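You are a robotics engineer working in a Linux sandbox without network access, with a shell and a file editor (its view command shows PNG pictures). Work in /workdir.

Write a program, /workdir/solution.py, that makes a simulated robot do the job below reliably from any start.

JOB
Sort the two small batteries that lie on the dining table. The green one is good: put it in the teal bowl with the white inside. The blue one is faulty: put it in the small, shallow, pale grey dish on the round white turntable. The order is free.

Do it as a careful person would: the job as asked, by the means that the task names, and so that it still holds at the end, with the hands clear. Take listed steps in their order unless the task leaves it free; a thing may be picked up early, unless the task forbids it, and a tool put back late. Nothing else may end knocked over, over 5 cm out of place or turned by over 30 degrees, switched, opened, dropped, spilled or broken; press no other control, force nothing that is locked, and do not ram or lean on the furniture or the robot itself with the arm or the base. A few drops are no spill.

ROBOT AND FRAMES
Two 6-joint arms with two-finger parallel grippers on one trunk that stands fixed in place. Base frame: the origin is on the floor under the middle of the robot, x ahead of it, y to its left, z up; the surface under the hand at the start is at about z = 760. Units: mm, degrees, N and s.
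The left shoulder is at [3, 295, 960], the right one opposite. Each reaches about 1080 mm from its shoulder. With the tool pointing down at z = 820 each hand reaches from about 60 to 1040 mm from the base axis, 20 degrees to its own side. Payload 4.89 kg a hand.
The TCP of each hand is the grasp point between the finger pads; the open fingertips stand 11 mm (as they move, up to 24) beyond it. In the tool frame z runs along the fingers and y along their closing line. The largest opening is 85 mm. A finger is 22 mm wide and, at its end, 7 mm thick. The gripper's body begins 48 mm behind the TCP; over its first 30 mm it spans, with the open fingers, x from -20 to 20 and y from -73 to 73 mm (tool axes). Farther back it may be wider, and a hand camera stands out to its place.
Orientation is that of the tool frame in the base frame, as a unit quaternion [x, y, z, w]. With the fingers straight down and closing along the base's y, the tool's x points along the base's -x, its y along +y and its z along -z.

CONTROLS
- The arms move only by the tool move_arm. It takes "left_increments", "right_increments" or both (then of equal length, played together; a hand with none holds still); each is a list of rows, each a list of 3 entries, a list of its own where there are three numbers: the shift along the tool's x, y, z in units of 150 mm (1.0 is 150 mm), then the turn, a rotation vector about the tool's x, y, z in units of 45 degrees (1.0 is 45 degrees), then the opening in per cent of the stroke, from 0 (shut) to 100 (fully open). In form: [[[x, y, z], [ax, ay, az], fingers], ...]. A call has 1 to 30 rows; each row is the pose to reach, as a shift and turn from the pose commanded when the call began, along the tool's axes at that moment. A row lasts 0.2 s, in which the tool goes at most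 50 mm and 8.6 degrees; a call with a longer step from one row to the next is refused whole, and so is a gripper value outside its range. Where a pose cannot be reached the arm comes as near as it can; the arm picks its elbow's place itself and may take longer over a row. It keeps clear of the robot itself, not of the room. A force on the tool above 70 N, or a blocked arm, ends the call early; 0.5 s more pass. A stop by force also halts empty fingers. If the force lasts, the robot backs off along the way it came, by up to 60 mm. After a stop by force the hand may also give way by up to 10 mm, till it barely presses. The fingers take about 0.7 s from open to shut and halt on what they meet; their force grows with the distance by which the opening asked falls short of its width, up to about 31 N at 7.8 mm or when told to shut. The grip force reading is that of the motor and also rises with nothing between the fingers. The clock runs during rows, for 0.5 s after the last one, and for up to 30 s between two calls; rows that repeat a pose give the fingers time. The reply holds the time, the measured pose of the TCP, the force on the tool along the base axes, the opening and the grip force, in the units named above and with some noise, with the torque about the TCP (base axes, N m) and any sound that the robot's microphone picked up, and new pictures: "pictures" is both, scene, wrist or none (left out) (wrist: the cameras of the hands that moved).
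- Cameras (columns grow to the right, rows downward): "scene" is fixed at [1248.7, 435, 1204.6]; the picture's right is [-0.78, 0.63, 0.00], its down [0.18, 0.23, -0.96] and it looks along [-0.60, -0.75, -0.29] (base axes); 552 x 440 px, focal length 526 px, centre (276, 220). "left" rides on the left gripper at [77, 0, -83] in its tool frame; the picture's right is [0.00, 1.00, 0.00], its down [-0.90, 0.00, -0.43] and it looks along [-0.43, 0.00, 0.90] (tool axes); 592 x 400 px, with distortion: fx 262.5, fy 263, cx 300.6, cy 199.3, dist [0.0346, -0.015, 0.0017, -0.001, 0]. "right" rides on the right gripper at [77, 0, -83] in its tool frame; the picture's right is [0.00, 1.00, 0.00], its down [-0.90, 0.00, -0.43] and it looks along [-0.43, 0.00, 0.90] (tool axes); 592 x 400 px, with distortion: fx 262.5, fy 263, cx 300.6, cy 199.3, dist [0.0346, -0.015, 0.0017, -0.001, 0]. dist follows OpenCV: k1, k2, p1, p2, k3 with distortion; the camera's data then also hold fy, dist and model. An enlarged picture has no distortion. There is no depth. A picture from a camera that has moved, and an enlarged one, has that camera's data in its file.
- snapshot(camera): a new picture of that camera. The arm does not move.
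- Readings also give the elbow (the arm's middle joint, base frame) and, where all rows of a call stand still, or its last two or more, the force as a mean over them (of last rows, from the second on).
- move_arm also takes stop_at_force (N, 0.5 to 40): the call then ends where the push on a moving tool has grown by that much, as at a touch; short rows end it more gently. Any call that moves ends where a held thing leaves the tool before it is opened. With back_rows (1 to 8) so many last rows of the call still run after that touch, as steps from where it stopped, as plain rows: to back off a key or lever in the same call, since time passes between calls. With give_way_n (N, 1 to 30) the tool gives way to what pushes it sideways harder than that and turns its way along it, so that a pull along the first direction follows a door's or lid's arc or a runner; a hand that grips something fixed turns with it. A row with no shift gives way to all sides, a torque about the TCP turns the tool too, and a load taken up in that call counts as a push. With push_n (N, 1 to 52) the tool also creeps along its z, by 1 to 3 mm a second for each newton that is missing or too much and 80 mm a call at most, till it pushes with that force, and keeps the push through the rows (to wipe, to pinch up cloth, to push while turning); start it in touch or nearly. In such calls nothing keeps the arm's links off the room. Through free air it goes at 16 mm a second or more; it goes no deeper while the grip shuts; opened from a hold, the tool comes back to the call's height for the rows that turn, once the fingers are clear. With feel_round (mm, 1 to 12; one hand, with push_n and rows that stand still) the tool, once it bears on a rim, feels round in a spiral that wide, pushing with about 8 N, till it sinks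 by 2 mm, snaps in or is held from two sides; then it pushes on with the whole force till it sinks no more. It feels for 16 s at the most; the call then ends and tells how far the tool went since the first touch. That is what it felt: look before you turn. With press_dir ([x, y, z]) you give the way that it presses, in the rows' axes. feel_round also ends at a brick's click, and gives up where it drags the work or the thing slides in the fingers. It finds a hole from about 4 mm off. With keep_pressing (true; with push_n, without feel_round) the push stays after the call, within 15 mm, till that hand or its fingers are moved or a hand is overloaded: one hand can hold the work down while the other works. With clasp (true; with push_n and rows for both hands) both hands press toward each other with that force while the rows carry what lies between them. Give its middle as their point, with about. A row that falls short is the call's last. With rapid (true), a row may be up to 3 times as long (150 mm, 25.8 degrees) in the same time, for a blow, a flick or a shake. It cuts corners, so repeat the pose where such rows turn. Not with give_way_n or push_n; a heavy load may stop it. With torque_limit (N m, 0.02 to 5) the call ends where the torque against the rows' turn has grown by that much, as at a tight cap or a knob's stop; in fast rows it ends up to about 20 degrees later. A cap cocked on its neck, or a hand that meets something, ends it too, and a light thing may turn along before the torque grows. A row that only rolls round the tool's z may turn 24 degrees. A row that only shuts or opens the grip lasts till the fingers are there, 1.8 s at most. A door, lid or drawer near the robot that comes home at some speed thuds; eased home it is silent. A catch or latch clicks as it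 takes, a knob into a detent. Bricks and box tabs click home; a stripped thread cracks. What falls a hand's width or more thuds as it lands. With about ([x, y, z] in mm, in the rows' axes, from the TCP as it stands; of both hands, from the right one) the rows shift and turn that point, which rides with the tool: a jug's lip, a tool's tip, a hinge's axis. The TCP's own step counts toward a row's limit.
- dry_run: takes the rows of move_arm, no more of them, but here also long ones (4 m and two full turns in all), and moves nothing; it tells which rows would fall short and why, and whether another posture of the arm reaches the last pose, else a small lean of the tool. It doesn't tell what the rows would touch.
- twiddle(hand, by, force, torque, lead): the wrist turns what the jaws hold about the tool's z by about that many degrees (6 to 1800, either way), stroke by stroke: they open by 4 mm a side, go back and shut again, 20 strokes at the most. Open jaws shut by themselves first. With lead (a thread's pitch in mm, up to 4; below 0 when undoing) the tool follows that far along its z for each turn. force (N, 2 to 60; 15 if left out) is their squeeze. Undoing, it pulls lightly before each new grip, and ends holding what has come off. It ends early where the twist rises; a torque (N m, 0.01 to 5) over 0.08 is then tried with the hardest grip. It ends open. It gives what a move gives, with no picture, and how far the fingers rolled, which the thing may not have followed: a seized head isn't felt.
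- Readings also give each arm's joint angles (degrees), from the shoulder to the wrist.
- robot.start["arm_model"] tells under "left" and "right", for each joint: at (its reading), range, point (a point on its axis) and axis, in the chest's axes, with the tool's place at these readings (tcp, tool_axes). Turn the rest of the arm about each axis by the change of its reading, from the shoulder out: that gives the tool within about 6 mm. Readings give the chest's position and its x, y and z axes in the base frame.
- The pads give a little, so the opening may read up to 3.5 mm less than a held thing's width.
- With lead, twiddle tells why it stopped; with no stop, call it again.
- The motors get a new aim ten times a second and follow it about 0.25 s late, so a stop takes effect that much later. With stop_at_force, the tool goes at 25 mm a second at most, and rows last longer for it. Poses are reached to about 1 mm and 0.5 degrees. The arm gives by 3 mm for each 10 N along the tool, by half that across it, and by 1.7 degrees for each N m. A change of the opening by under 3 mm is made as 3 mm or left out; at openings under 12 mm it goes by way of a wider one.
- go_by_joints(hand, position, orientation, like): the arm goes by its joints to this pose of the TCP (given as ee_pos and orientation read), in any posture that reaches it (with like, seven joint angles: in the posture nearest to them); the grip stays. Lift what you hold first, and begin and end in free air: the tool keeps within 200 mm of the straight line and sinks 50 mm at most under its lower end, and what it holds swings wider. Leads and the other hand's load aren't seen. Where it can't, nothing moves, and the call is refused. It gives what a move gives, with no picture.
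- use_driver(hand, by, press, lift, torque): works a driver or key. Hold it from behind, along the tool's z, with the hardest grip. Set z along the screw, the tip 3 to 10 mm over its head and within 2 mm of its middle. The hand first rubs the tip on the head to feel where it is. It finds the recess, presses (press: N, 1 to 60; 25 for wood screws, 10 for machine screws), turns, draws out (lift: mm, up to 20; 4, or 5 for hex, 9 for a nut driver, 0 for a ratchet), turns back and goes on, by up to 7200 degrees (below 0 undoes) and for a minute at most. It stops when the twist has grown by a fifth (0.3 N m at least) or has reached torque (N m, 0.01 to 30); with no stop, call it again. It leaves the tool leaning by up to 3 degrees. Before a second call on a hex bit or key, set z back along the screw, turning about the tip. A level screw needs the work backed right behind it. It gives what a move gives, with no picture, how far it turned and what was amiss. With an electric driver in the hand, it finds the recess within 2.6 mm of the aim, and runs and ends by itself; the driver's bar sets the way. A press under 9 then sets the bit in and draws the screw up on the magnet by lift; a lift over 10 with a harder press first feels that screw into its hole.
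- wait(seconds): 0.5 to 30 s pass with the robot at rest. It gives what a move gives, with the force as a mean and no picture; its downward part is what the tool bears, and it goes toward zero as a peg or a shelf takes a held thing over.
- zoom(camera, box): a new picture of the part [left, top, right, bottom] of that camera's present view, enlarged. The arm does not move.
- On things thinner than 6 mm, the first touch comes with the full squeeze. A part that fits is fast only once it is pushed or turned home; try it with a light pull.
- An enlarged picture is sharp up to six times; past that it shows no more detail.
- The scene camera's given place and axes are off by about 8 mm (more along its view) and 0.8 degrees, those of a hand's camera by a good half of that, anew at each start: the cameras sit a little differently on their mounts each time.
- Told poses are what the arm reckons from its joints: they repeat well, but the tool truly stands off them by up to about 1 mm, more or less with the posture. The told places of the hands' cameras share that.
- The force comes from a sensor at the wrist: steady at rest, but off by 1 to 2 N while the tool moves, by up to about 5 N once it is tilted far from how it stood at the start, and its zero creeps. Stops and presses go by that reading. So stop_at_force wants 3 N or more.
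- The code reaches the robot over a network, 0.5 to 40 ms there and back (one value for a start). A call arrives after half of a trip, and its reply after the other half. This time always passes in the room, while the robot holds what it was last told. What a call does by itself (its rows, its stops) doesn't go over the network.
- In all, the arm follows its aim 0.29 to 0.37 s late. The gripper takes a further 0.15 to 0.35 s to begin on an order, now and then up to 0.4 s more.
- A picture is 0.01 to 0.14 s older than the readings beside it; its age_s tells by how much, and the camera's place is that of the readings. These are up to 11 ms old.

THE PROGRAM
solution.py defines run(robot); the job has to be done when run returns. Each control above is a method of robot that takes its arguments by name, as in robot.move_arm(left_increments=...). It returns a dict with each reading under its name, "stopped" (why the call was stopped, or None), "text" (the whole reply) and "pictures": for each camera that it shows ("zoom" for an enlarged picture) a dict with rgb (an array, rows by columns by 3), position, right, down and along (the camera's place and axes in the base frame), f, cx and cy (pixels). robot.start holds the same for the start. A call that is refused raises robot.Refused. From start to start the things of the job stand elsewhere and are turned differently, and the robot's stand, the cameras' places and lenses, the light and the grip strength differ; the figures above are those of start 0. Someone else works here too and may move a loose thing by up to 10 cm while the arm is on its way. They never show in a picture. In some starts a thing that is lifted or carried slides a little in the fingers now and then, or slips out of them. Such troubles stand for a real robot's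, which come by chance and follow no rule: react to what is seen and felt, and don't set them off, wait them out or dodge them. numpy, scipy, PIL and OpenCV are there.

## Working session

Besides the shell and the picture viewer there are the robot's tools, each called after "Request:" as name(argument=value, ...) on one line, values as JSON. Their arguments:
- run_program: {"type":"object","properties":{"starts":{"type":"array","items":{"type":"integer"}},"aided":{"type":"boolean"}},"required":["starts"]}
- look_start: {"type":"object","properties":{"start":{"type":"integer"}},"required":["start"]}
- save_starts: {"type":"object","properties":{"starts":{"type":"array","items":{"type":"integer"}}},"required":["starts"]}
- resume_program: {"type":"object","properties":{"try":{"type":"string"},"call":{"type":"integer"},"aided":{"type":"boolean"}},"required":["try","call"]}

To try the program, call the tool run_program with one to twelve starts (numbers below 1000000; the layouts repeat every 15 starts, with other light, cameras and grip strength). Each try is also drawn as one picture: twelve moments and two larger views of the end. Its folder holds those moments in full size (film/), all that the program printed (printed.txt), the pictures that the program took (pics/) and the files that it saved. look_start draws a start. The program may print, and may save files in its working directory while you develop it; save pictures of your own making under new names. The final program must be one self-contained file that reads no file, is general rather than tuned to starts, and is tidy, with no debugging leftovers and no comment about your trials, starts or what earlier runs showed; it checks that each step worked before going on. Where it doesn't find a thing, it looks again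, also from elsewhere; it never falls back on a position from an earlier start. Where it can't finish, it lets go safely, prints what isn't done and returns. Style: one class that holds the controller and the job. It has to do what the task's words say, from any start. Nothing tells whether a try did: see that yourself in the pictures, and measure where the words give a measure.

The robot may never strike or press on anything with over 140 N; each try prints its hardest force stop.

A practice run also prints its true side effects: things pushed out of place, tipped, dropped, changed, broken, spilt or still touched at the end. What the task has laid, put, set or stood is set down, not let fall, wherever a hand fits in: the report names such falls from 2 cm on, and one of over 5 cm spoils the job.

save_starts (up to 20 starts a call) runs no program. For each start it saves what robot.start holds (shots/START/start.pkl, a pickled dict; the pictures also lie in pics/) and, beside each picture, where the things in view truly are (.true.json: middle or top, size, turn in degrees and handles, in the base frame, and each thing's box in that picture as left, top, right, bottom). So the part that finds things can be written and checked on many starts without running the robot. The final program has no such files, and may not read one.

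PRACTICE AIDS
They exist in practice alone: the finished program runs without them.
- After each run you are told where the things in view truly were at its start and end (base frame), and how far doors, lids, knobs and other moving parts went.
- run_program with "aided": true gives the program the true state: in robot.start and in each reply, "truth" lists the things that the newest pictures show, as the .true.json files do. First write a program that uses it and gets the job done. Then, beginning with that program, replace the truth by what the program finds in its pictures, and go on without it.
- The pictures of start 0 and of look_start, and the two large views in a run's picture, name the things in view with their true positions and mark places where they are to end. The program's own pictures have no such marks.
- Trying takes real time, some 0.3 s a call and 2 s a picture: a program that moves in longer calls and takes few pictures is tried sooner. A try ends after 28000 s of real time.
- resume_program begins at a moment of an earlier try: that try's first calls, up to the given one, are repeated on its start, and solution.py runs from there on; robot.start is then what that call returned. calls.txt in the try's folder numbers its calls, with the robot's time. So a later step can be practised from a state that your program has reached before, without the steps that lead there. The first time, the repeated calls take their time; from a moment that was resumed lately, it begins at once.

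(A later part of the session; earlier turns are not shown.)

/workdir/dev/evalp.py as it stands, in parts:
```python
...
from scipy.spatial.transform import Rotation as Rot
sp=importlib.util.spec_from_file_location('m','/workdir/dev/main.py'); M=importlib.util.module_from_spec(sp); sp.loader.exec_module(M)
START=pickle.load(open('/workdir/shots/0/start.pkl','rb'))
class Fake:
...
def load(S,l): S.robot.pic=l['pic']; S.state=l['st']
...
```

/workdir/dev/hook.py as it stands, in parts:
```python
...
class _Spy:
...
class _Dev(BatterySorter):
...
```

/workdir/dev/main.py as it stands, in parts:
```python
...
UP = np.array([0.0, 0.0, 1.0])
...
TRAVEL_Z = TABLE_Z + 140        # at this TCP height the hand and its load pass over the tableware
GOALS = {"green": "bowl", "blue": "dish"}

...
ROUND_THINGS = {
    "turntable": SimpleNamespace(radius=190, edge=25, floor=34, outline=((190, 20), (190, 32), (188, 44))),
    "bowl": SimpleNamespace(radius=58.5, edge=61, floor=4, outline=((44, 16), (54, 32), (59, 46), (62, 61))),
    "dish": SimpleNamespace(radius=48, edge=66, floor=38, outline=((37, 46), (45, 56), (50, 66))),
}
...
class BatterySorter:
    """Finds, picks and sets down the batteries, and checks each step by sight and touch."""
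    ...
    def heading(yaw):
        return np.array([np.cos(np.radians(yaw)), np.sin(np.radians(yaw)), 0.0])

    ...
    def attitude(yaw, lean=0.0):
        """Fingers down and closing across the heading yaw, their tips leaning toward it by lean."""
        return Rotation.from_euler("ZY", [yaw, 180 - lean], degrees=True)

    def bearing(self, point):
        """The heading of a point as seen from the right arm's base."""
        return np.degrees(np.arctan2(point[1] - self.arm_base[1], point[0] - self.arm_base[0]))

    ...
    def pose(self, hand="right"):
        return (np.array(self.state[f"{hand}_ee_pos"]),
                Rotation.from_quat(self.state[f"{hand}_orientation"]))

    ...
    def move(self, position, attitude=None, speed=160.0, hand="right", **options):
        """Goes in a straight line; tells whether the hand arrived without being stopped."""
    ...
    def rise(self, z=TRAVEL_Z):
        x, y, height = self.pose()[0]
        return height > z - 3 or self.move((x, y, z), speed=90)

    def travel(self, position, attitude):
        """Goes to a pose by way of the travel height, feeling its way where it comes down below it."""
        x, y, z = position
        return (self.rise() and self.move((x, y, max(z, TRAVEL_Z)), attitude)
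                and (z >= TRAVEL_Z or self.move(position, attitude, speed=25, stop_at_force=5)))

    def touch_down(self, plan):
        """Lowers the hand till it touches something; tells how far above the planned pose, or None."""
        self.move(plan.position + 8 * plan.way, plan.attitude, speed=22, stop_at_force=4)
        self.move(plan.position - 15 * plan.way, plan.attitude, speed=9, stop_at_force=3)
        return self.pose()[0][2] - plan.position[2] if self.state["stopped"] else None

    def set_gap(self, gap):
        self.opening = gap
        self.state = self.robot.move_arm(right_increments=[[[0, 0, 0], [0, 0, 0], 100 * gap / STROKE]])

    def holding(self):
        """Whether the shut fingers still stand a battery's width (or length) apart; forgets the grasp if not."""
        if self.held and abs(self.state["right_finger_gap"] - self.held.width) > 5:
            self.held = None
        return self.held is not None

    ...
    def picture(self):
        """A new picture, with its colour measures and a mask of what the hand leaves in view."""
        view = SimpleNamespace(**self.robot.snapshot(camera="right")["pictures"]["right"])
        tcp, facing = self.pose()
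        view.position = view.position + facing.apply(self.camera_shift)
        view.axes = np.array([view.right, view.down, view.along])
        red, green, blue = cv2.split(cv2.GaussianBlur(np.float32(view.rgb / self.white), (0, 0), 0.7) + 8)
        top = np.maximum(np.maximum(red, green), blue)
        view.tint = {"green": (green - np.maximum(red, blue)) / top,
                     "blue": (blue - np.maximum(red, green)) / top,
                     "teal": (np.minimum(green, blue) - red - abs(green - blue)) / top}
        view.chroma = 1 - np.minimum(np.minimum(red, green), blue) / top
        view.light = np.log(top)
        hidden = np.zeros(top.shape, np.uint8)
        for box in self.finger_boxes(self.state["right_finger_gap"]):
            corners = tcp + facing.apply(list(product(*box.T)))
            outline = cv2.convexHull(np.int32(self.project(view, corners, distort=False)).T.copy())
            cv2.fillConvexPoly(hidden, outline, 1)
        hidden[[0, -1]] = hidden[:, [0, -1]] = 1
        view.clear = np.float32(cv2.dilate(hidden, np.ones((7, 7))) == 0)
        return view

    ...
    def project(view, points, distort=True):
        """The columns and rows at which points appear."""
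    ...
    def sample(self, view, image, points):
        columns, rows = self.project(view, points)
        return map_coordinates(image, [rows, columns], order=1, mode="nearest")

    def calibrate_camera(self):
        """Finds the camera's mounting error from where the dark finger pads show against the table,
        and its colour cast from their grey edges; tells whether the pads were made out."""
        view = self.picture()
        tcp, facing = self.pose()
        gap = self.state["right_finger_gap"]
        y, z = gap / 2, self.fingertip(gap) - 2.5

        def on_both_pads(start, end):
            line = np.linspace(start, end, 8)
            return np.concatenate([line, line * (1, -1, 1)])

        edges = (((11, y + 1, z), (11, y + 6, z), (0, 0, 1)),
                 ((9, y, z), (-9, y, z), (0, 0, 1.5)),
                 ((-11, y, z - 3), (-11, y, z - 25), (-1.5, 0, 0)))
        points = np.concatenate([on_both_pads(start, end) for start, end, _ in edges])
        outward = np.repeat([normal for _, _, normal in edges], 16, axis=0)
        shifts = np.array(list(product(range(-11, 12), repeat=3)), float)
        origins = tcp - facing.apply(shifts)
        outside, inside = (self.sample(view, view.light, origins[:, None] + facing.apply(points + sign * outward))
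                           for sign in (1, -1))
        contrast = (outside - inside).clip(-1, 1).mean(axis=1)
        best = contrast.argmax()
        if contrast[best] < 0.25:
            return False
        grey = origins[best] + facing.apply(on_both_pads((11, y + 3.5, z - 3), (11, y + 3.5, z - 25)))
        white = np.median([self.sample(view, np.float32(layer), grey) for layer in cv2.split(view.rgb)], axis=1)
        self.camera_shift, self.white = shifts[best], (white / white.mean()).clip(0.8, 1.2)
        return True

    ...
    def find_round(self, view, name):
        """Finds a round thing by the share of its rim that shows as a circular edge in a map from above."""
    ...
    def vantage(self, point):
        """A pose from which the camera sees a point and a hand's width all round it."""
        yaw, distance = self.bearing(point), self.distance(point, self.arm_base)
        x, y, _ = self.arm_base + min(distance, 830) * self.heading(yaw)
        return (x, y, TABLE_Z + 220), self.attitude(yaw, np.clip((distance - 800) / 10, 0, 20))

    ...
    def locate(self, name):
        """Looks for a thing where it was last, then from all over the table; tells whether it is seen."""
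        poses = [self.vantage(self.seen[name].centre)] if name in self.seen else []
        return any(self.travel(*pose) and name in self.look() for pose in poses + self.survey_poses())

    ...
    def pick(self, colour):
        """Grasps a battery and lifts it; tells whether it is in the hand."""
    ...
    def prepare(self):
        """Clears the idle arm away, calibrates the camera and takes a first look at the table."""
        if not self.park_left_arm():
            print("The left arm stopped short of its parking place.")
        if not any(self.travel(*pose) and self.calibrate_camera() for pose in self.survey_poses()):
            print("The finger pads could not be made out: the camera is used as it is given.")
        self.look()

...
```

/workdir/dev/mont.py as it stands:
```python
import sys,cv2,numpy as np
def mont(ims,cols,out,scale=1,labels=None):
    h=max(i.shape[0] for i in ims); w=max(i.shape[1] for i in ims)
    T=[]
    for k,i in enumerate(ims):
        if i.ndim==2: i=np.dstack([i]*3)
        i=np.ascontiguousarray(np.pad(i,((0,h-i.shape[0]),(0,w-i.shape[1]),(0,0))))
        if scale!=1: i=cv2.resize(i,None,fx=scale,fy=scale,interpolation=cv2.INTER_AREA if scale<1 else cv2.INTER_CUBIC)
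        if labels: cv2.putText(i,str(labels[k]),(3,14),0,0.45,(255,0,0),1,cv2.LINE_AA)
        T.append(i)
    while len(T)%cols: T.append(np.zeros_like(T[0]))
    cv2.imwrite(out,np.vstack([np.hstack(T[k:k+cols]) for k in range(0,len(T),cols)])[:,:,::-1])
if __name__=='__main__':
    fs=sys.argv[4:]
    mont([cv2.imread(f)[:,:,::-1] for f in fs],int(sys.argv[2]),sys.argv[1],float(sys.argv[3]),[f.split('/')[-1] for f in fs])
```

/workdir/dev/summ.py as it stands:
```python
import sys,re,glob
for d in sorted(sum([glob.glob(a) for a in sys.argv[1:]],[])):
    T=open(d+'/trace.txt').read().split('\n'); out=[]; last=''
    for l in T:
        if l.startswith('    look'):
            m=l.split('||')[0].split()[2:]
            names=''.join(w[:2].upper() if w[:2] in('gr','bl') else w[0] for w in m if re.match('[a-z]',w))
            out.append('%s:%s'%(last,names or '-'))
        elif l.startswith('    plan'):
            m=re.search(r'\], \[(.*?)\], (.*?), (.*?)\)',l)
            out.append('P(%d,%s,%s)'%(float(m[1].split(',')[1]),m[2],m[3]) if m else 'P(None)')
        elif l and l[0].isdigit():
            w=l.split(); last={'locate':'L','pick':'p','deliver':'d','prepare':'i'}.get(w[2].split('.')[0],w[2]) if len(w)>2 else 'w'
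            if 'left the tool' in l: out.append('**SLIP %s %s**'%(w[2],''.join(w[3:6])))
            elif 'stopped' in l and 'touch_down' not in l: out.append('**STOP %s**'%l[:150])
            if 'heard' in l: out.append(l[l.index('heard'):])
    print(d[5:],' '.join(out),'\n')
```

View /tmp/m.png

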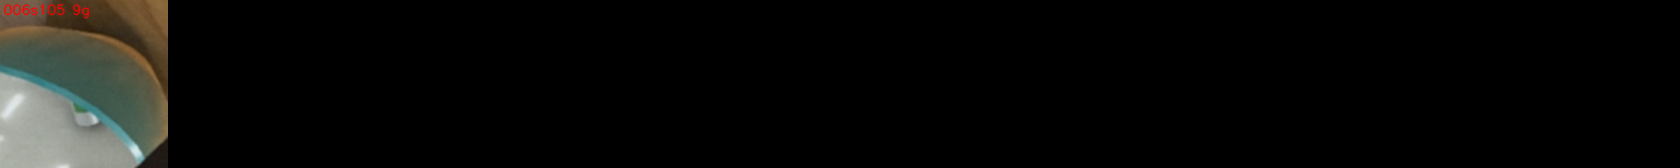

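```bash
cd /workdir && cat > dev/evalr.py <<'E'
import sys; sys.path.insert(0,'/workdir/dev')
import pickle,numpy as np,cv2,glob,collections
from evalp import *
from types import SimpleNamespace as NS
def work(f):
    L=pickle.load(open(f,'rb')); S=M.BatterySorter(Fake()); load(S,L[0]); S.calibrate_camera(); out=[]
    T=[l['truth'] for l in L if len(l['truth'])>5][0]; P={}
    for t in T:
        if t['name']=='bowl': P['bowl']=np.array(t['centre'][:2],float)
        if t['name']=='trinket dish': P['dish']=np.array(t['centre'][:2],float); P['turntable']=P['dish']+(102,41)
    S.seen['turntable']=NS(centre=np.array([*P['turntable'],800.8])); wb=None
    for k,l in enumerate(L):
        load(S,l); v=S.picture()
        for n,sh in M.ROUND_THINGS.items():
            a=np.linspace(0,6.28,40); ring=np.column_stack([P[n][0]+sh.radius*np.cos(a),P[n][1]+sh.radius*np.sin(a),0*a+760+sh.edge])
            vis=S.sample(v,v.clear,ring).mean()
            if n=='turntable' and S.pose()[0][2]<950: continue
            S.find_round(v,n); sc,b=S.dbg; cell=sh.radius/36
            X,Y=np.mgrid[300:1400:cell,-750:250:cell]; d=np.hypot(X-P[n][0],Y-P[n][1])
            out.append((f,k,n,vis,sc[d<(30 if n=='turntable' else 15)].max(),sc[d>40].max(),np.linalg.norm(v.position-ring.mean(0)),l['tag']))
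            if n=='bowl' and vis>.95 and wb is None and np.linalg.norm(v.position-ring.mean(0))<330 and S.pose()[0][2]>950:
                pts=ring.mean(0)+(ring-ring.mean(0))*.7-(0,0,20)
                wb=np.median([S.sample(v,np.float32(c),pts) for c in cv2.split(v.rgb)],axis=1); wb/=wb.mean()
    return out,S.white,wb
if __name__=='__main__':
    from multiprocessing import Pool
    fs=sorted(sum([glob.glob(a) for a in sys.argv[1:]],[])); R=Pool(2).map(work,fs); A=[]
    for f,(o,w,wb) in zip(fs,R):
        A+=o
        s=f[5:-8]+' white %s bowl %s'%(np.round(w,2),wb is not None and np.round(wb,2))
        for n in M.ROUND_THINGS:
            g=[r[4] for r in o if r[2]==n and r[3]>(.5 if n=='turntable' else .6) and (r[6]<480 or n=='turntable')]
            s+=' %s %.2f/%.2f f%.2f'%(n[:4],min(g,default=0),max(g,default=0),max(r[5] for r in o if r[2]==n))
        print(s)
    pickle.dump(A,open('/tmp/A.pkl','wb'))
E
time python3 dev/evalr.py 'runs/00[56]*/log.pkl'
```

```text
005_start11 white [1.07 1.   0.93] bowl [1.04 1.01 0.94] turn 0.67/0.86 f0.41 bowl 0.87/0.91 f0.03 dish 0.80/0.86 f0.42
005_start12 white [1.11 0.99 0.91] bowl [1.06 1.   0.94] turn 0.65/0.89 f0.42 bowl 0.84/0.91 f0.10 dish 0.58/0.85 f0.39
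005_start14 white [1.06 1.   0.95] bowl [1.04 1.01 0.95] turn 0.65/0.87 f0.39 bowl 0.88/0.92 f0.03 dish 0.73/0.86 f0.39
005_start17 white [1.02 1.04 0.94] bowl [1.01 1.01 0.98] turn 0.39/0.75 f0.33 bowl 0.38/0.84 f0.18 dish 0.68/0.84 f0.44
005_start3 white [1.1  1.05 0.85] bowl [1.03 1.01 0.96] turn 0.37/0.70 f0.39 bowl 0.19/0.81 f0.22 dish 0.61/0.83 f0.41
005_start7 white [1.07 0.98 0.95] bowl [1.04 1.   0.96] turn 0.68/0.81 f0.38 bowl 0.86/0.92 f0.07 dish 0.65/0.83 f0.38
005_start8 white [1.1  1.02 0.88] bowl [1.05 1.03 0.91] turn 0.63/0.79 f0.41 bowl 0.86/0.89 f0.05 dish 0.75/0.84 f0.35
005_start9 white [1.02 1.   0.98] bowl [0.97 1.02 1.01] turn 0.68/0.86 f0.39 bowl 0.86/0.91 f0.07 dish 0.58/0.83 f0.39
006_start100 white [1.06 1.04 0.9 ] bowl [0.98 1.03 0.99] turn 0.59/0.63 f0.36 bowl 0.47/0.87 f0.13 dish 0.83/0.83 f0.39
006_start101 white [1.02 1.02 0.96] bowl [0.98 1.02 1.  ] turn 0.60/0.79 f0.36 bowl 0.85/0.90 f0.07 dish 0.71/0.82 f0.38
006_start102 white [1.13 1.06 0.81] bowl [1.06 1.03 0.91] turn 0.59/0.76 f0.40 bowl 0.04/0.79 f0.15 dish 0.55/0.80 f0.35
006_start103 white [1.04 0.98 0.97] bowl [1.03 1.01 0.96] turn 0.66/0.80 f0.37 bowl 0.84/0.93 f0.03 dish 0.60/0.84 f0.38
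006_start104 white [1.05 1.   0.96] bowl [1.02 1.01 0.96] turn 0.61/0.81 f0.38 bowl 0.83/0.90 f0.03 dish 0.62/0.82 f0.39
006_start105 white [1.01 1.01 0.98] bowl [1.   1.03 0.97] turn 0.68/0.72 f0.38 bowl 0.85/0.91 f0.12 dish 0.79/0.81 f0.42
006_start106 white [1.04 1.03 0.92] bowl [1.01 1.02 0.97] turn 0.61/0.79 f0.36 bowl 0.63/0.90 f0.11 dish 0.64/0.84 f0.51
006_start107 white [1.09 1.   0.91] bowl [1.04 1.01 0.95] turn 0.64/0.72 f0.43 bowl 0.85/0.93 f0.06 dish 0.78/0.83 f0.38
006_start108 white [1.06 1.   0.94] bowl [1.03 1.02 0.96] turn 0.65/0.79 f0.37 bowl 0.81/0.91 f0.04 dish 0.66/0.83 f0.37
006_start109 white [1.15 1.03 0.83] bowl [1.09 1.03 0.88] turn 0.66/0.84 f0.47 bowl 0.56/0.89 f0.24 dish 0.60/0.82 f0.36
006_start110 white [1.12 1.02 0.86] bowl [1.09 1.02 0.89] turn 0.66/0.82 f0.44 bowl 0.67/0.91 f0.15 dish 0.69/0.81 f0.39
006_start111 white [1.05 1.03 0.92] bowl [1.02 1.02 0.96] turn 0.66/0.85 f0.40 bowl 0.72/0.89 f0.06 dish 0.85/0.85 f0.44
real	1m35.668s
user	2m38.604s
sys	0m16.982s
```

```bash
cd /workdir && python3 - <<'E'
s=open('dev/main.py').read()
s=s.replace('''"teal": (np.minimum(green, blue) - red - abs(green - blue)) / top}''','''"teal": (np.minimum(green, blue) - red - 0.3 * abs(green - blue)) / top}''')
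s=s.replace('''        self.camera_shift, self.white = shifts[best], (white / white.mean()).clip(0.8, 1.2)
''','''        self.camera_shift = shifts[best]
        self.white = (white / white.mean()).clip(0.75, 1.25) ** 0.6     # the rest is light off the wood
''')
open('dev/main.py','w').write(s)
E
python3 dev/evalr.py 'runs/00[56]*/log.pkl'; python3 dev/evalb.py 'runs/00[456]*/log.pkl' | tail -n 13
```

```text
005_start11 white [1.04 1.   0.96] bowl [1.04 1.01 0.94] turn 0.69/0.88 f0.40 bowl 0.88/0.93 f0.14 dish 0.82/0.86 f0.42
005_start12 white [1.06 0.99 0.94] bowl [1.06 1.   0.94] turn 0.68/0.93 f0.44 bowl 0.83/0.92 f0.18 dish 0.59/0.86 f0.38
005_start14 white [1.03 1.   0.97] bowl [1.04 1.01 0.95] turn 0.67/0.88 f0.39 bowl 0.89/0.93 f0.12 dish 0.74/0.86 f0.39
005_start17 white [1.01 1.02 0.96] bowl [1.01 1.01 0.98] turn 0.44/0.79 f0.37 bowl 0.83/0.89 f0.16 dish 0.68/0.84 f0.45
005_start3 white [1.06 1.03 0.91] bowl [1.03 1.01 0.96] turn 0.48/0.79 f0.40 bowl 0.81/0.91 f0.09 dish 0.61/0.83 f0.42
005_start7 white [1.04 0.99 0.97] bowl [1.04 1.   0.96] turn 0.70/0.84 f0.40 bowl 0.88/0.93 f0.15 dish 0.65/0.83 f0.39
005_start8 white [1.06 1.01 0.93] bowl [1.05 1.03 0.91] turn 0.65/0.84 f0.40 bowl 0.87/0.92 f0.14 dish 0.77/0.85 f0.35
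005_start9 white [1.01 1.   0.99] bowl [0.97 1.02 1.01] turn 0.69/0.87 f0.39 bowl 0.87/0.92 f0.19 dish 0.58/0.83 f0.39
006_start100 white [1.03 1.03 0.94] bowl [0.98 1.03 0.99] turn 0.65/0.66 f0.35 bowl 0.83/0.90 f0.15 dish 0.83/0.83 f0.39
006_start101 white [1.01 1.01 0.98] bowl [0.98 1.02 1.  ] turn 0.61/0.83 f0.39 bowl 0.86/0.92 f0.13 dish 0.72/0.83 f0.38
006_start102 white [1.07 1.03 0.88] bowl [1.06 1.03 0.91] turn 0.63/0.85 f0.43 bowl 0.72/0.89 f0.17 dish 0.54/0.80 f0.36
006_start103 white [1.02 0.99 0.98] bowl [1.03 1.01 0.96] turn 0.67/0.80 f0.37 bowl 0.79/0.93 f0.19 dish 0.61/0.84 f0.38
006_start104 white [1.03 1.   0.97] bowl [1.02 1.01 0.96] turn 0.63/0.84 f0.41 bowl 0.84/0.91 f0.13 dish 0.63/0.82 f0.39
006_start105 white [1.01 1.01 0.99] bowl [1.   1.03 0.97] turn 0.69/0.73 f0.37 bowl 0.85/0.92 f0.15 dish 0.79/0.81 f0.42
006_start106 white [1.03 1.02 0.95] bowl [1.01 1.02 0.97] turn 0.65/0.85 f0.37 bowl 0.84/0.92 f0.12 dish 0.65/0.85 f0.51
006_start107 white [1.05 1.   0.95] bowl [1.04 1.01 0.95] turn 0.69/0.77 f0.44 bowl 0.86/0.94 f0.18 dish 0.80/0.84 f0.40
006_start108 white [1.04 1.   0.96] bowl [1.03 1.02 0.96] turn 0.68/0.82 f0.39 bowl 0.83/0.92 f0.19 dish 0.66/0.82 f0.38
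006_start109 white [1.09 1.02 0.89] bowl [1.09 1.03 0.88] turn 0.66/0.89 f0.46 bowl 0.66/0.93 f0.17 dish 0.62/0.84 f0.36
006_start110 white [1.07 1.01 0.91] bowl [1.09 1.02 0.89] turn 0.66/0.86 f0.41 bowl 0.85/0.93 f0.12 dish 0.74/0.83 f0.39
006_start111 white [1.03 1.02 0.95] bowl [1.02 1.02 0.96] turn 0.70/0.90 f0.42 bowl 0.84/0.91 f0.18 dish 0.86/0.86 f0.43
('blue', 'dish', 'far') 36 ex -6.1+-6.4 ey 0.6+-1.5 max 16.9 yawmax 3.0 misfit 0.13..0.24
('blue', 'dish', 'near') 16 ex -7.7+-6.0 ey 0.3+-0.7 max 18.0 yawmax 2.3 misfit 0.13..0.23
('blue', 'table', 'far') 140 ex -0.3+-1.8 ey 0.6+-2.1 max 10.4 yawmax 4.7 misfit 0.04..0.15
('blue', 'table', 'low') 38 ex -4.0+-2.3 ey 0.2+-2.2 max 10.2 yawmax 40.9 misfit 0.10..0.26
('blue', 'table', 'near') 49 ex -2.1+-2.0 ey 0.3+-2.2 max 12.5 yawmax 5.1 misfit 0.06..0.12
('green', 'bowl', 'far') 85 ex 3.8+-3.3 ey -0.4+-1.9 max 12.5 yawmax 10.3 misfit 0.07..0.26
('green', 'bowl', 'low') 8 ex 1.8+-1.8 ey 0.6+-0.7 max 4.4 yawmax 1.4 misfit 0.06..0.08
('green', 'bowl', 'near') 7 ex 4.4+-1.0 ey 0.5+-0.6 max 6.2 yawmax 0.8 misfit 0.05..0.07
('green', 'held', 'low') 28 ex -0.8+-2.5 ey 0.3+-0.7 max 6.9 yawmax 3.0 misfit 0.05..0.09
('green', 'table', 'far') 96 ex -0.9+-2.3 ey -0.3+-2.0 max 9.0 yawmax 2.0 misfit 0.08..0.16
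('green', 'table', 'low') 31 ex -1.1+-1.5 ey 0.2+-0.7 max 3.7 yawmax 1.3 misfit 0.04..0.06
('green', 'table', 'near') 33 ex -1.6+-1.8 ey 0.2+-0.7 max 8.9 yawmax 0.9 misfit 0.02..0.05
miss 3 false 0 []
```

```bash
cd /workdir && cat > /tmp/a.py <<'E'
import sys; sys.path.insert(0,'dev')
import pickle,numpy as np,cv2,glob
from mont import mont
from evalp import *
ims=[]
for f in sorted(glob.glob('runs/006*/log.pkl'))[:9]:
    L=pickle.load(open(f,'rb'))
    S=M.BatterySorter(Fake()); load(S,L[0]); S.calibrate_camera()
    load(S,L[-1]); v=S.picture()
    t=[t for t in L[-1]['truth'] if 'battery' in t['name']][1]
    c,r=S.project(v,np.array(t['centre'],float)); c=int(c); r=int(r)
    h=36
    sl=np.s_[max(r-h,0):r+h,max(c-h,0):c+h]
    ims+= [v.rgb[sl], np.uint8(np.clip(v.tint['blue'][sl]*400+50,0,255)), np.uint8(v.tint['blue'][sl]>0.15)*255]
    print(S.pose()[0],c,r)
mont(ims,9,'/tmp/m.png',2.6)
cv2.imwrite('/tmp/n.png',v.rgb[:,:,::-1])
E
python3 /tmp/a.py
```

```text
[ 872.6 -254.   979.1] 299 219
[ 877.8 -278.1  978.5] 299 211
[ 873.  -251.1  978.4] 296 218
[ 877.2 -277.2  980.2] 301 205
[ 876.  -270.8  979. ] 299 206
[ 877.1 -276.1  979.3] 307 205
[ 885.6 -333.1  979.4] 298 200
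[ 877.9 -279.6  979.4] 305 209
[ 878.6 -278.1  978.9] 299 207
```

View /tmp/m.png

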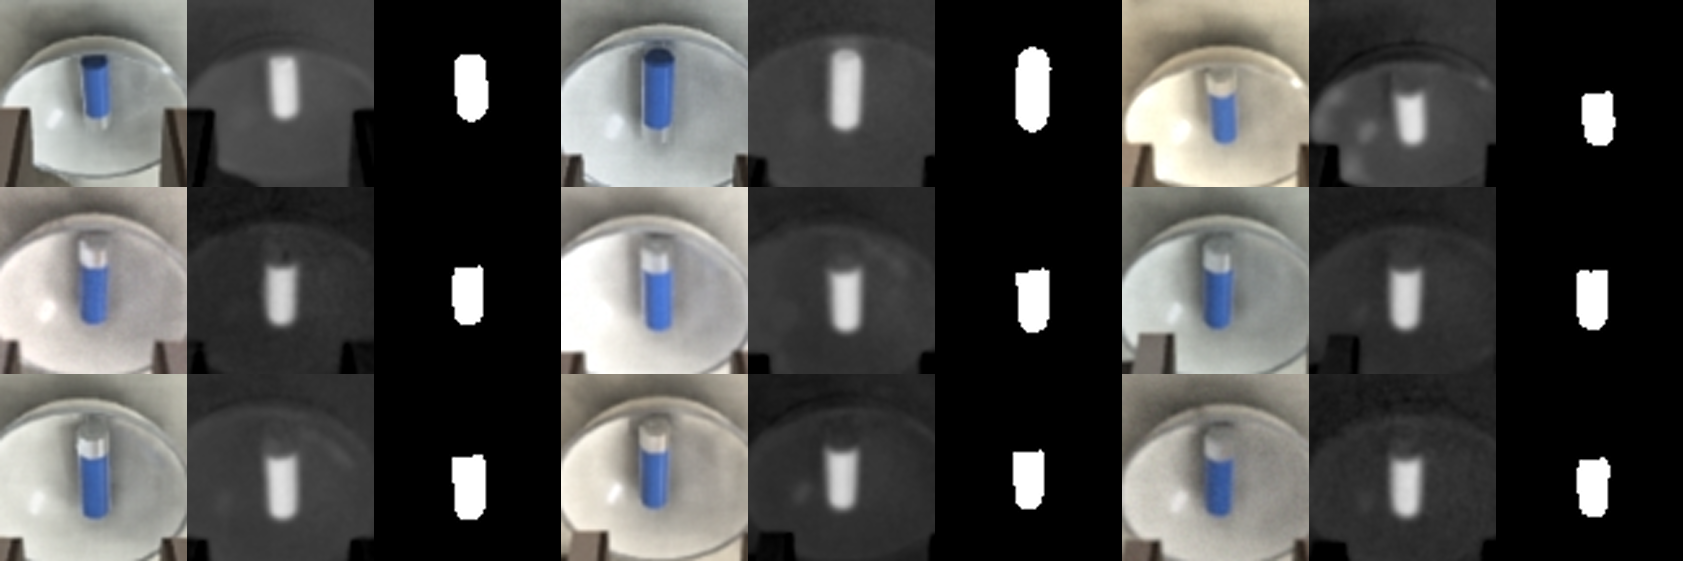

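View /tmp/n.png

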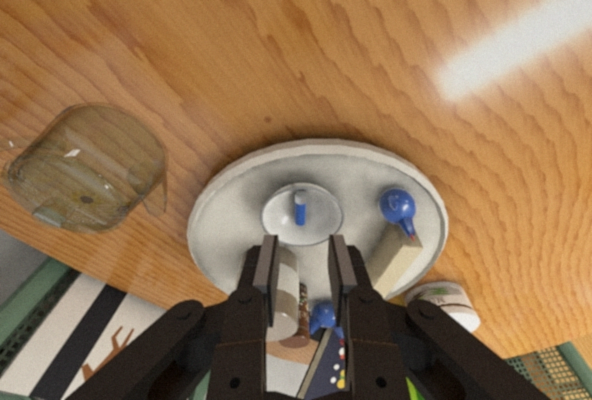

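```bash
cd /workdir && python3 - <<'E'
s=open('dev/main.py').read()
s=s.replace('min(distance, 830)','min(distance, 880)')
s=s.replace('GOALS = {"green": "bowl", "blue": "dish"}','GOALS = {"blue": "dish", "green": "bowl"}')
open('dev/main.py','w').write(s)
E
cat > dev/stage.py <<'E'

# ======== staging of awkward places (development only)
def _stage(job,colour,pos,yaw,roll=0,lean=0):
    for _ in range(4):
        if job.locate(colour) and job.pick(colour):
            tw=(yaw-job.bearing(pos)+180)%360-180
            if abs(tw)>110: yaw+=180; roll=-roll; lean=-lean
            att=job.attitude(yaw,lean)*Rotation.from_euler('x',roll,degrees=True)
            way=-att.apply(UP)
            plan=SimpleNamespace(position=np.array(pos,float)-att.apply(job.held.grip)+abs(roll)/6*UP,attitude=att,way=way,standoff=70,gap=21)
            if job.travel(plan.position+70*way,att) and job.holding():
                job.touch_down(plan); job.set_gap(21); job.held=None; job.move(plan.position+70*way,speed=60); job.rise(); return
def _scenario(job,B,D,blue):
    H=job.heading; key=min(_SC,key=lambda k:np.hypot(k[0]-blue[0],k[1]-blue[1]))
    for colour,where,r,ang,yaw,roll,lean in _SC[key]:
        base={'B':(*B,766.8),'in':(*B,770.8),'D':(*D,800.8),'T':(D[0]+102,D[1]+41,766.8)}[where]
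        _stage(job,colour,np.array(base)+r*H(ang),ang+yaw,roll,lean)
def run(robot):
    spy=_Spy(robot); job=_Dev(spy)
    try:
        job.prepare(); T=spy.last['truth']; g=lambda n:[t for t in T if t['name']==n][-1]['centre'][:2]
        _scenario(job,g('bowl'),g('trinket dish'),g('rechargeable battery'))
        spy.w('0 0 STAGED'); job.misses.clear(); job.run()
    finally:
        spy.w('cal',job.camera_shift,job.white); _pk.dump(spy.log,open('log.pkl','wb'))
E
cat > dev/sc.py <<'E'
_SC={(471,-180):[('blue','in',0,0,10,0,0)],            # start 0: blue in the bowl
     (531,-267):[('blue','B',58,90,90,-35,0)],         # 1: tangent under the rim, on the left
     (628,-194):[('blue','B',75,90,0,0,-30)],          # 2: radial, end at the bowl
     (575,-137):[('blue','D',62,165,90,-25,0)],        # 3: on the deck, before the dish
     (515,-92):[('blue','D',70,-100,90,0,-12)],        # 11: on the deck, right of the dish
     (526,-199):[('blue','T',200,180,90,-35,0)],       # 13: on the table at the turntable's edge
     }
E
python3 - <<'E'
import sys; sys.path.insert(0,'/workdir/dev')
from evalp import *
S=M.BatterySorter(Fake())
# which way does the hand's body lie for each staged pose?
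for ang,yaw,roll,lean in [(90,90,-35,0),(90,0,0,-30),(165,90,-25,0),(-100,90,0,-12),(180,90,-35,0)]:
    att=S.attitude(ang+yaw,lean)*Rot.from_euler('x',roll,degrees=True)
    print(ang,np.round(-att.apply([0,0,1]),2),'outward',np.round(S.heading(ang),2))
E
```

```text
90 [0.   0.57 0.82] outward [0. 1. 0.]
90 [0.   0.5  0.87] outward [0. 1. 0.]
165 [-0.41  0.11  0.91] outward [-0.97  0.26  0.  ]
-100 [ 0.2  -0.04  0.98] outward [-0.17 -0.98  0.  ]
180 [-0.57  0.    0.82] outward [-1.  0.  0.]
```

```bash
cd /workdir && sed -i 's/-100,90,0,-12/-100,90,0,12/' dev/sc.py && cat dev/main.py dev/hook.py dev/sc.py dev/stage.py > solution.py
```

```text
(no output)
```

Request:
run_program(starts=[120,121,122,123,131,133], aided=true)

```text
start 120: the program ran to its end; ended at 149 s after 106 calls; force stops 0; side effects: none; picture: runs/007_start120/film.png
truly, at the start (base frame, mm): rechargeable battery middle [742.0, -105.0, 767.0], turned -45.0 degrees; bowl middle [601.0, -318.0, 791.0], turned -45.0 degrees; rechargeable battery middle [471.0, -180.0, 767.0], turned -160.0 degrees; trinket dish middle [998.0, -256.0, 810.0], turned -115.0 degrees
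truly, at the end (base frame, mm): rechargeable battery middle [600.0, -317.0, 771.0], turned 11.0 degrees; bowl middle [601.0, -318.0, 791.0], turned -45.0 degrees; rechargeable battery middle [999.0, -256.0, 805.0], turned -170.0 degrees; trinket dish middle [998.0, -256.0, 810.0], turned -115.0 degrees; glass teapot lid middle [976.0, -480.0, 862.0], turned -45.0 degrees; pepper shaker middle [969.0, -146.0, 821.0], turned 45.0 degrees
truly, parts that move: lazy susan turntable turns from 0 (shut) to 360 (open) degrees: -70 at the start, -70 to -69.9 on the way, -69.9 at the end
Done: the blue battery is in the dish.
Done: the green battery is in the bowl.

start 121: the program ran to its end; ended at 314 s after 216 calls; force stops 0; side effects: none; picture: runs/007_start121/film.png
truly, at the start (base frame, mm): rechargeable battery middle [742.0, -176.0, 767.0], turned -45.0 degrees; bowl middle [601.0, -389.0, 791.0], turned -45.0 degrees; rechargeable battery middle [531.0, -267.0, 767.0], turned 136.0 degrees; trinket dish middle [998.0, -327.0, 810.0], turned -115.0 degrees
truly, at the end (base frame, mm): rechargeable battery middle [600.0, -392.0, 771.0], turned 3.0 degrees; bowl middle [601.0, -399.0, 791.0], turned -42.0 degrees; rechargeable battery middle [599.0, -343.0, 767.0], turned 180.0 degrees; trinket dish middle [998.0, -327.0, 810.0], turned -115.0 degrees; glass teapot lid middle [976.0, -551.0, 862.0], turned -45.0 degrees; pepper shaker middle [969.0, -216.0, 821.0], turned 45.0 degrees; glass teapot middle [975.0, -563.0, 807.0], turned 85.0 degrees
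truly, parts that move: lazy susan turntable turns from 0 (shut) to 360 (open) degrees: -70 at the start, -70 to -70 on the way, -70 at the end
Not done: the blue battery was not seen in the dish.
Done: the green battery is in the bowl.

start 122: the program ran to its end; ended at 151 s after 115 calls; force stops 0; side effects: none; picture: runs/007_start122/film.png
truly, at the start (base frame, mm): rechargeable battery middle [742.0, -105.0, 767.0], turned -45.0 degrees; bowl middle [601.0, -318.0, 791.0], turned -45.0 degrees; rechargeable battery middle [628.0, -194.0, 767.0], turned 154.0 degrees; trinket dish middle [998.0, -256.0, 810.0], turned -115.0 degrees
truly, at the end (base frame, mm): rechargeable battery middle [598.0, -322.0, 771.0], turned 11.0 degrees; bowl middle [601.0, -318.0, 791.0], turned -45.0 degrees; rechargeable battery middle [997.0, -253.0, 805.0], turned -174.0 degrees; trinket dish middle [998.0, -256.0, 810.0], turned -115.0 degrees; glass teapot lid middle [976.0, -480.0, 862.0], turned -45.0 degrees; glass teapot middle [975.0, -493.0, 807.0], turned 85.0 degrees; pepper shaker middle [969.0, -146.0, 821.0], turned 45.0 degrees
truly, parts that move: lazy susan turntable turns from 0 (shut) to 360 (open) degrees: -70 at the start, -70 to -70 on the way, -70 at the end
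Done: the blue battery is in the dish.
Done: the green battery is in the bowl.

start 123: the program ran to its end; ended at 242 s after 202 calls; force stops 0; side effects: none; picture: runs/007_start123/film.png
truly, at the start (base frame, mm): rechargeable battery middle [742.0, -105.0, 767.0], turned -45.0 degrees; bowl middle [601.0, -318.0, 791.0], turned -45.0 degrees; rechargeable battery middle [575.0, -137.0, 767.0], turned -64.0 degrees; trinket dish middle [998.0, -256.0, 810.0], turned -115.0 degrees
truly, at the end (base frame, mm): rechargeable battery middle [598.0, -318.0, 771.0], turned 11.0 degrees; bowl middle [601.0, -318.0, 791.0], turned -45.0 degrees; rechargeable battery middle [1048.0, -207.0, 805.0], turned -167.0 degrees; trinket dish middle [1048.0, -205.0, 810.0], turned -117.0 degrees; glass teapot lid middle [976.0, -480.0, 862.0], turned -45.0 degrees
truly, parts that move: lazy susan turntable turns from 0 (shut) to 360 (open) degrees: -70 at the start, -74.1 to -69.8 on the way, -73.6 at the end
The finger pads could not be made out: the camera is used as it is given.
Done: the blue battery is in the dish.
Done: the green battery is in the bowl.

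start 131: the program ran to its end; ended at 208 s after 144 calls; force stops 0; side effects: none; picture: runs/007_start131/film.png
truly, at the start (base frame, mm): rechargeable battery middle [742.0, -105.0, 767.0], turned -45.0 degrees; bowl middle [601.0, -318.0, 791.0], turned -45.0 degrees; rechargeable battery middle [515.0, -92.0, 767.0], turned 85.0 degrees; trinket dish middle [998.0, -256.0, 810.0], turned -115.0 degrees
truly, at the end (base frame, mm): rechargeable battery middle [597.0, -317.0, 771.0], turned 11.0 degrees; bowl middle [601.0, -318.0, 791.0], turned -45.0 degrees; rechargeable battery middle [991.0, -235.0, 805.0], turned -170.0 degrees; trinket dish middle [990.0, -237.0, 810.0], turned -107.0 degrees; glass teapot lid middle [976.0, -480.0, 862.0], turned -45.0 degrees
truly, parts that move: lazy susan turntable turns from 0 (shut) to 360 (open) degrees: -70 at the start, -77.7 to -70 on the way, -77.6 at the end
Done: the blue battery is in the dish.
Done: the green battery is in the bowl.

start 133: the program ran to its end; ended at 384 s after 236 calls; force stops 0; side effects: none; picture: runs/007_start133/film.png
truly, at the start (base frame, mm): rechargeable battery middle [742.0, -106.0, 767.0], turned -45.0 degrees; bowl middle [601.0, -318.0, 791.0], turned -45.0 degrees; rechargeable battery middle [526.0, -199.0, 767.0], turned 153.0 degrees; trinket dish middle [998.0, -256.0, 810.0], turned -115.0 degrees
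truly, at the end (base frame, mm): rechargeable battery middle [599.0, -317.0, 771.0], turned 11.0 degrees; bowl middle [601.0, -318.0, 791.0], turned -45.0 degrees; rechargeable battery middle [910.0, -211.0, 767.0], turned 91.0 degrees; trinket dish middle [998.0, -256.0, 810.0], turned -115.0 degrees; glass teapot lid middle [976.0, -481.0, 862.0], turned -45.0 degrees; pepper shaker middle [969.0, -146.0, 821.0], turned 45.0 degrees
truly, parts that move: lazy susan turntable turns from 0 (shut) to 360 (open) degrees: -70 at the start, -70.1 to -69.8 on the way, -70.1 at the end
Not done: the blue battery was not seen in the dish.
Done: the green battery is in the bowl.
```

```bash
cd /workdir && python3 dev/summ.py 'runs/007*'; sed 's/the force on the tool changed by as much.*/TOUCH/' runs/007_start123/trace.txt | cut -c1-235 | sed -n '18,50p'
```

```text
007_start120 i:BLbdGRt _scenario._stage.locate.travel:BLbGR P(0,38,60.3) _scenario._stage.pick.close_in.travel:- _scenario._stage.locate.travel:BLb P(0,38,100.0) _scenario._stage.pick.close_in.travel:BL _scenario._stage.pick:BL i:d L:BLb P(0,28,0.9) p:BLb p:BLb P(12,25.6,8.5) d:d d:d L:BLd L:dGR P(0,38,100.0) p:GR p:GR P(0,25.6,4.8) d:b d:b L:bGR L:BLd L:bGR 

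007_start121 i:BLbGRt _scenario._stage.locate.travel:BLbGR P(0,38,43.5) _scenario._stage.pick.close_in.travel:BLGR _scenario._stage.pick:BL i:d L:BLb P(0,38,2.7) p:b L:b L:BLb P(0,38,4.0) p:b L:b L:BLb P(0,38,3.6) p:b L:b L:BLb P(0,38,3.6) p:b L:b L:BLb P(0,38,4.0) p:b L:b L:BLb P(0,38,3.8) p:b L:b L:BLb P(0,38,4.2) p:b L:b L:BLb P(0,38,4.1) p:b L:dGR P(0,38,100.0) p:GR p:GR P(0,25.6,4.9) d:b d:b L:bGR L:bGR L:BLbGR P(0,38,3.7) p:bGR L:bGR L:BLbGR P(0,38,3.7) p:bGR L:bGR L:BLbGR P(0,38,3.8) p:bGR L:bGR L:BLbGR P(0,38,3.7) p:bGR L:bGR L:BLbGR P(0,38,4.1) p:bGR L:bGR L:BLbGR P(0,38,3.9) p:bGR L:bGR L:BLbGR P(0,38,4.0) p:bGR L:bGR L:BLbGR P(0,38,3.7) p:bGR L:bGR 

007_start122 i:BLbGRt _scenario._stage.locate.travel:BLbGR P(0,38,6.6) _scenario._stage.pick.close_in.travel:BLGR _scenario._stage.pick:BLGR i:d L:BLb P(-24,38,10.6) p:BLb P(-24,38,9.5) p:BLb p:b P(12,25.6,11.5) d:d d:d L:BLd L:GR P(0,38,100.0) p:GR p:GR P(0,25.6,4.8) d:b d:b L:bGR L:BLd L:bGR 

007_start123 i:BLbdGRt _scenario._stage.locate.travel:BLbGR P(0,38,43.4) _scenario._stage.pick.close_in.travel:BLGR _scenario._stage.pick:BL i:BLd L:BLd P(0,38,-4.0) p:BLdGR P(0,38,-2.0) p:BLdGR p:BL P(24,25.6,9.4) d:d d:- d:- d:bGR d:bGR d:- d:b d:bGR d:bGR d:GR d:- P(0,25.6,54.4) L:BLb P(0,38,50.1) p:BL p:BL P(24,25.6,9.4) d:d d:d L:BL L:GR P(0,38,100.0) p:GR p:GR P(0,25.6,4.8) d:b d:b L:bGR L:BL L:bGR 

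007_start131 i:BLbdGRt _scenario._stage.locate.travel:BLb P(0,38,100.0) _scenario._stage.pick.close_in.travel:BL _scenario._stage.pick:BL i:bd L:bGR L:bd L:bGR L:BLd P(12,38,-6.6) p:BLd p:BLd L:BLd P(12,68,-1.4) p:BLdGR p:BL P(0,61.0,100.0) L:BLb P(0,38,100.0) p:BL p:BL P(12,25.6,8.5) d:d d:d L:BLd L:dGR P(0,38,100.0) p:GR p:GR P(0,25.6,4.8) d:b d:b L:bGR L:BLd L:bGR 

007_start133 i:BLbGRt _scenario._stage.locate.travel:BLbGR P(0,38,40.0) _scenario._stage.pick.close_in.travel:BL _scenario._stage.pick:BL _scenario._stage.locate.travel:BLb P(0,38,100.0) _scenario._stage.pick.close_in.travel:BL _scenario._stage.pick:BL i:BLd L:BLd P(-24,38,2.9) p:d L:BLd P(-24,38,2.5) p:d L:BLd P(-24,38,2.6) p:d L:BLd P(-24,38,3.0) p:d L:BLd P(-24,38,2.5) p:d L:BLb P(-12,28,2.2) p:d L:BLd P(-24,38,2.9) p:d L:BLd P(-24,38,2.9) p:BLd p:d L:BLdGR P(0,38,100.0) p:GR p:GR **SLIP pick [739.9,-103.5,834.8]** L:BLdGR P(0,38,100.0) p:GR p:GR P(0,25.6,4.8) d:b d:b L:bGR L:BLd P(24,38,2.2) p:- L:BLd P(24,38,2.9) p:d L:BLd P(24,38,2.7) p:BL p:- L:BLd P(-24,28,1.5) p:d L:BLd P(-24,28,1.1) p:d L:BLd P(-24,28,1.5) p:BLd p:d L:BLd P(24,28,1.5) p:BLd p:- L:BLd P(-12,28,-0.6) p:d L:bGR 

19 29.2 _scenario._stage.travel.rise [572.1, -134.8, 899.7] gap 14.0 F [0.3, 0.4, -0.6]   
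20 32.2 _scenario._stage.travel [901.3, -230.5, 900.5] gap 14.0 F [1.8, -0.3, -0.1]   
21 33.9 _scenario._stage.travel [902.5, -230.9, 884.6] gap 14.0 F [1.1, -0.7, -0.3]   
22 37.8 _scenario._stage.touch_down [927.3, -236.3, 828.7] gap 14.0 F [1.5, -0.3, -0.5]   
23 39.9 _scenario._stage.touch_down [931.9, -238.4, 820.1] gap 14.0 F [1.0, -0.5, 0.6] stopped in row 8 (right hand): TOUCH
24 41.2 _scenario._stage.set_gap [931.8, -238.3, 821.1] gap 21.3 F [1.3, -0.9, 2.2]   
25 43.2 _scenario._stage [901.9, -230.2, 882.9] gap 21.3 F [2.2, -0.7, -0.4]   
26 44.3 _scenario._stage.rise [901.8, -230.4, 900.3] gap 21.3 F [1.2, -0.7, -0.3]   
0 0 STAGED
27 45.3 prepare.park_left_arm [901.7, -230.4, 900.1] gap 21.3 F [1.2, -0.5, -0.3]   
28 46.4 prepare.park_left_arm [901.7, -230.4, 900.1] gap 21.3 F [1.1, -1.0, -0.4]   
29 49.9 prepare.travel [559.5, -221.2, 1089.4] gap 21.3 F [0.3, -0.2, -0.4]   
31 52.0 prepare.travel [719.6, -200.4, 1048.2] gap 21.3 F [0.3, -0.9, 0.1]   
33 54.0 prepare.travel [849.9, -240.8, 1011.3] gap 21.3 F [0.5, -0.5, -0.4]   
35 57.6 prepare.travel [460.2, -149.0, 1050.7] gap 21.3 F [0.8, -0.1, 0.6]   
37 60.4 prepare.travel [620.4, -370.3, 1089.9] gap 21.3 F [0.0, -0.4, -0.6]   
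39 63.7 prepare.travel [701.2, -39.2, 1090.3] gap 21.3 F [0.4, -1.2, 0.1]   
41 66.9 prepare.travel [810.0, -361.1, 1049.8] gap 21.3 F [0.2, -0.5, -0.3]   
43 69.7 prepare.travel [829.4, -89.5, 1048.9] gap 21.3 F [1.0, -1.0, -0.3]   
    look 13 blue[941, -240, 801]/76/turntable dish[1000, -257, 805] || TRUE re[742, -105, 767]/-45/0 bo[601, -318, 791]/-45/0 re[939, -244, 800]/-105/2 tr[1003, -258, 810]/-113/0
46 72.5 locate.travel [922.4, -245.4, 980.2] gap 21.3 F [1.0, 0.4, -0.3]   
    look 14 blue[942, -238, 801]/74/turntable dish[1000, -259, 805] || TRUE re[742, -105, 767]/-45/0 bo[601, -318, 791]/-45/0 re[939, -244, 800]/-105/2 tr[1003, -258, 810]/-113/0
    plan ([942.0, -238.0, 817.0], [-106.0, 0.0, -180.0], 38, -4.0)
49 75.7 pick.close_in.travel [941.4, -238.0, 900.1] gap 38.1 F [0.1, -0.5, 0.0]   
50 77.6 pick.close_in.travel [941.4, -238.1, 876.8] gap 38.1 F [-0.1, 0.0, 0.3]   
    look 15 blue[940, -226, 801]/71/turntable dish[1047, -209, 805] green[734, -99, 767]/-46/table || TRUE re[742, -105, 767]/-45/0 bo[601, -318, 791]/-45/0 re[938, -233, 800]/-109/2 tr[1050, -205, 810]/-117/0
    plan ([940.0, -226.0, 817.0], [-109.0, 0.0, -180.0], 38, -2.0)
53 79.3 pick.close_in.travel.rise [941.4, -238.1, 900.4] gap 38.1 F [0.3, -0.4, 0.0]   
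54 80.3 pick.close_in.travel [940.1, -225.9, 900.0] gap 38.1 F [0.4, 0.1, 0.0]   
55 82.2 pick.close_in.travel [939.6, -226.1, 876.4] gap 38.1 F [0.0, -0.1, -0.1]   
    look 16 blue[940, -225, 801]/70/turntable dish[1048, -207, 805] green[735, -99, 767]/-45/table || TRUE re[742, -105, 767]/-45/0 bo[601, -318, 791]/-45/0 re[938, -233, 800]/-109/2 tr[1050, -205, 810]/-117/0
57 83.8 pick.close_in [939.6, -223.8, 876.7] gap 38.1 F [0.1, -0.5, 0.4]   
58 87.0 pick.touch_down [940.3, -225.3, 825.3] gap 38.1 F [0.0, -0.1, 0.6]   
```

```bash
cd /workdir && sed 's/the force on the tool changed by as much.*/TOUCH/' runs/007_start121/trace.txt | cut -c1-215 | sed -n '20,48p'
```

```text
21 36.1 _scenario._stage.travel [601.4, -281.4, 844.5] gap 13.9 F [0.4, -1.3, -0.8]   
22 39.7 _scenario._stage.touch_down [600.8, -315.8, 793.8] gap 13.9 F [0.4, -1.6, -1.2]   
23 41.7 _scenario._stage.touch_down [600.9, -321.5, 786.8] gap 13.9 F [0.7, -1.3, -1.3] stopped in row 7 (right hand): TOUCH
24 43.0 _scenario._stage.set_gap [601.2, -321.0, 787.7] gap 21.6 F [0.6, -1.9, 1.3]   
25 45.0 _scenario._stage [600.5, -280.5, 844.4] gap 21.1 F [0.9, -1.9, -1.5]   
26 46.7 _scenario._stage.rise [600.4, -280.6, 899.8] gap 21.1 F [0.3, -1.9, -1.5]   
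0 0 STAGED
27 47.7 prepare.park_left_arm [600.4, -280.7, 899.7] gap 21.1 F [0.5, -2.1, -1.5]   
28 48.8 prepare.park_left_arm [600.4, -280.7, 899.7] gap 21.1 F [0.5, -2.0, -1.6]   
29 51.0 prepare.travel [560.0, -221.4, 1090.9] gap 21.1 F [0.1, 0.0, -0.2]   
31 53.2 prepare.travel [719.8, -200.3, 1049.4] gap 21.1 F [0.2, -0.2, 0.3]   
33 55.3 prepare.travel [849.9, -240.0, 1010.2] gap 21.1 F [-0.6, 0.2, 0.0]   
35 58.9 prepare.travel [460.0, -149.0, 1047.8] gap 21.1 F [0.0, 0.2, 0.7]   
37 61.8 prepare.travel [620.0, -370.3, 1090.0] gap 21.1 F [-0.3, 0.2, 0.0]   
39 65.0 prepare.travel [699.8, -39.2, 1090.3] gap 21.1 F [-0.6, -0.6, 0.1]   
41 68.2 prepare.travel [811.3, -360.0, 1048.9] gap 21.1 F [0.0, 0.0, -0.1]   
43 71.1 prepare.travel [829.6, -89.5, 1049.5] gap 21.1 F [-0.1, -0.7, -0.2]   
    look 13 dish[997, -315, 805] || TRUE re[742, -176, 767]/-45/0 bo[601, -399, 791]/-42/0 re[599, -343, 767]/180/72 tr[998, -327, 810]/-115/0
46 75.1 locate.travel [533.0, -269.0, 979.1] gap 21.1 F [0.0, 0.3, 0.0]   
    look 14 blue[603, -336, 767]/2/table bowl[602, -389, 771] || TRUE re[742, -176, 767]/-45/0 bo[601, -399, 791]/-42/0 re[599, -343, 767]/180/72 tr[998, -327, 810]/-115/0
    plan ([603.0, -336.0, 783.0], [-177.0, 0.0, -180.0], 38, 2.7)
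49 77.3 pick.close_in.travel [603.1, -336.2, 899.9] gap 38.4 F [-0.4, 0.0, -0.1]   
50 80.6 pick.close_in.travel [602.8, -336.0, 842.9] gap 38.4 F [-0.1, 0.1, 0.4]   
    look 15 bowl[604, -389, 771] || TRUE re[742, -176, 767]/-45/0 bo[601, -399, 791]/-42/0 re[599, -343, 767]/180/72 tr[998, -327, 810]/-115/0
52 82.7 locate.travel.rise [602.5, -336.0, 900.4] gap 38.4 F [0.1, 0.0, -0.2]   
53 84.2 locate.travel [604.1, -335.9, 979.5] gap 38.4 F [0.0, -0.3, 0.0]   
    look 16 bowl[606, -392, 771] || TRUE re[742, -176, 767]/-45/0 bo[601, -399, 791]/-42/0 re[599, -343, 767]/180/72 tr[998, -327, 810]/-115/0
55 86.7 locate.travel [559.1, -220.1, 1089.5] gap 38.4 F [-0.4, -0.4, -0.4]   
    look 17 blue[606, -336, 767]/-1/table bowl[606, -391, 771] || TRUE re[742, -176, 767]/-45/0 bo[601, -399, 791]/-42/0 re[599, -343, 767]/180/72 tr[998, -327, 810]/-115/0
```

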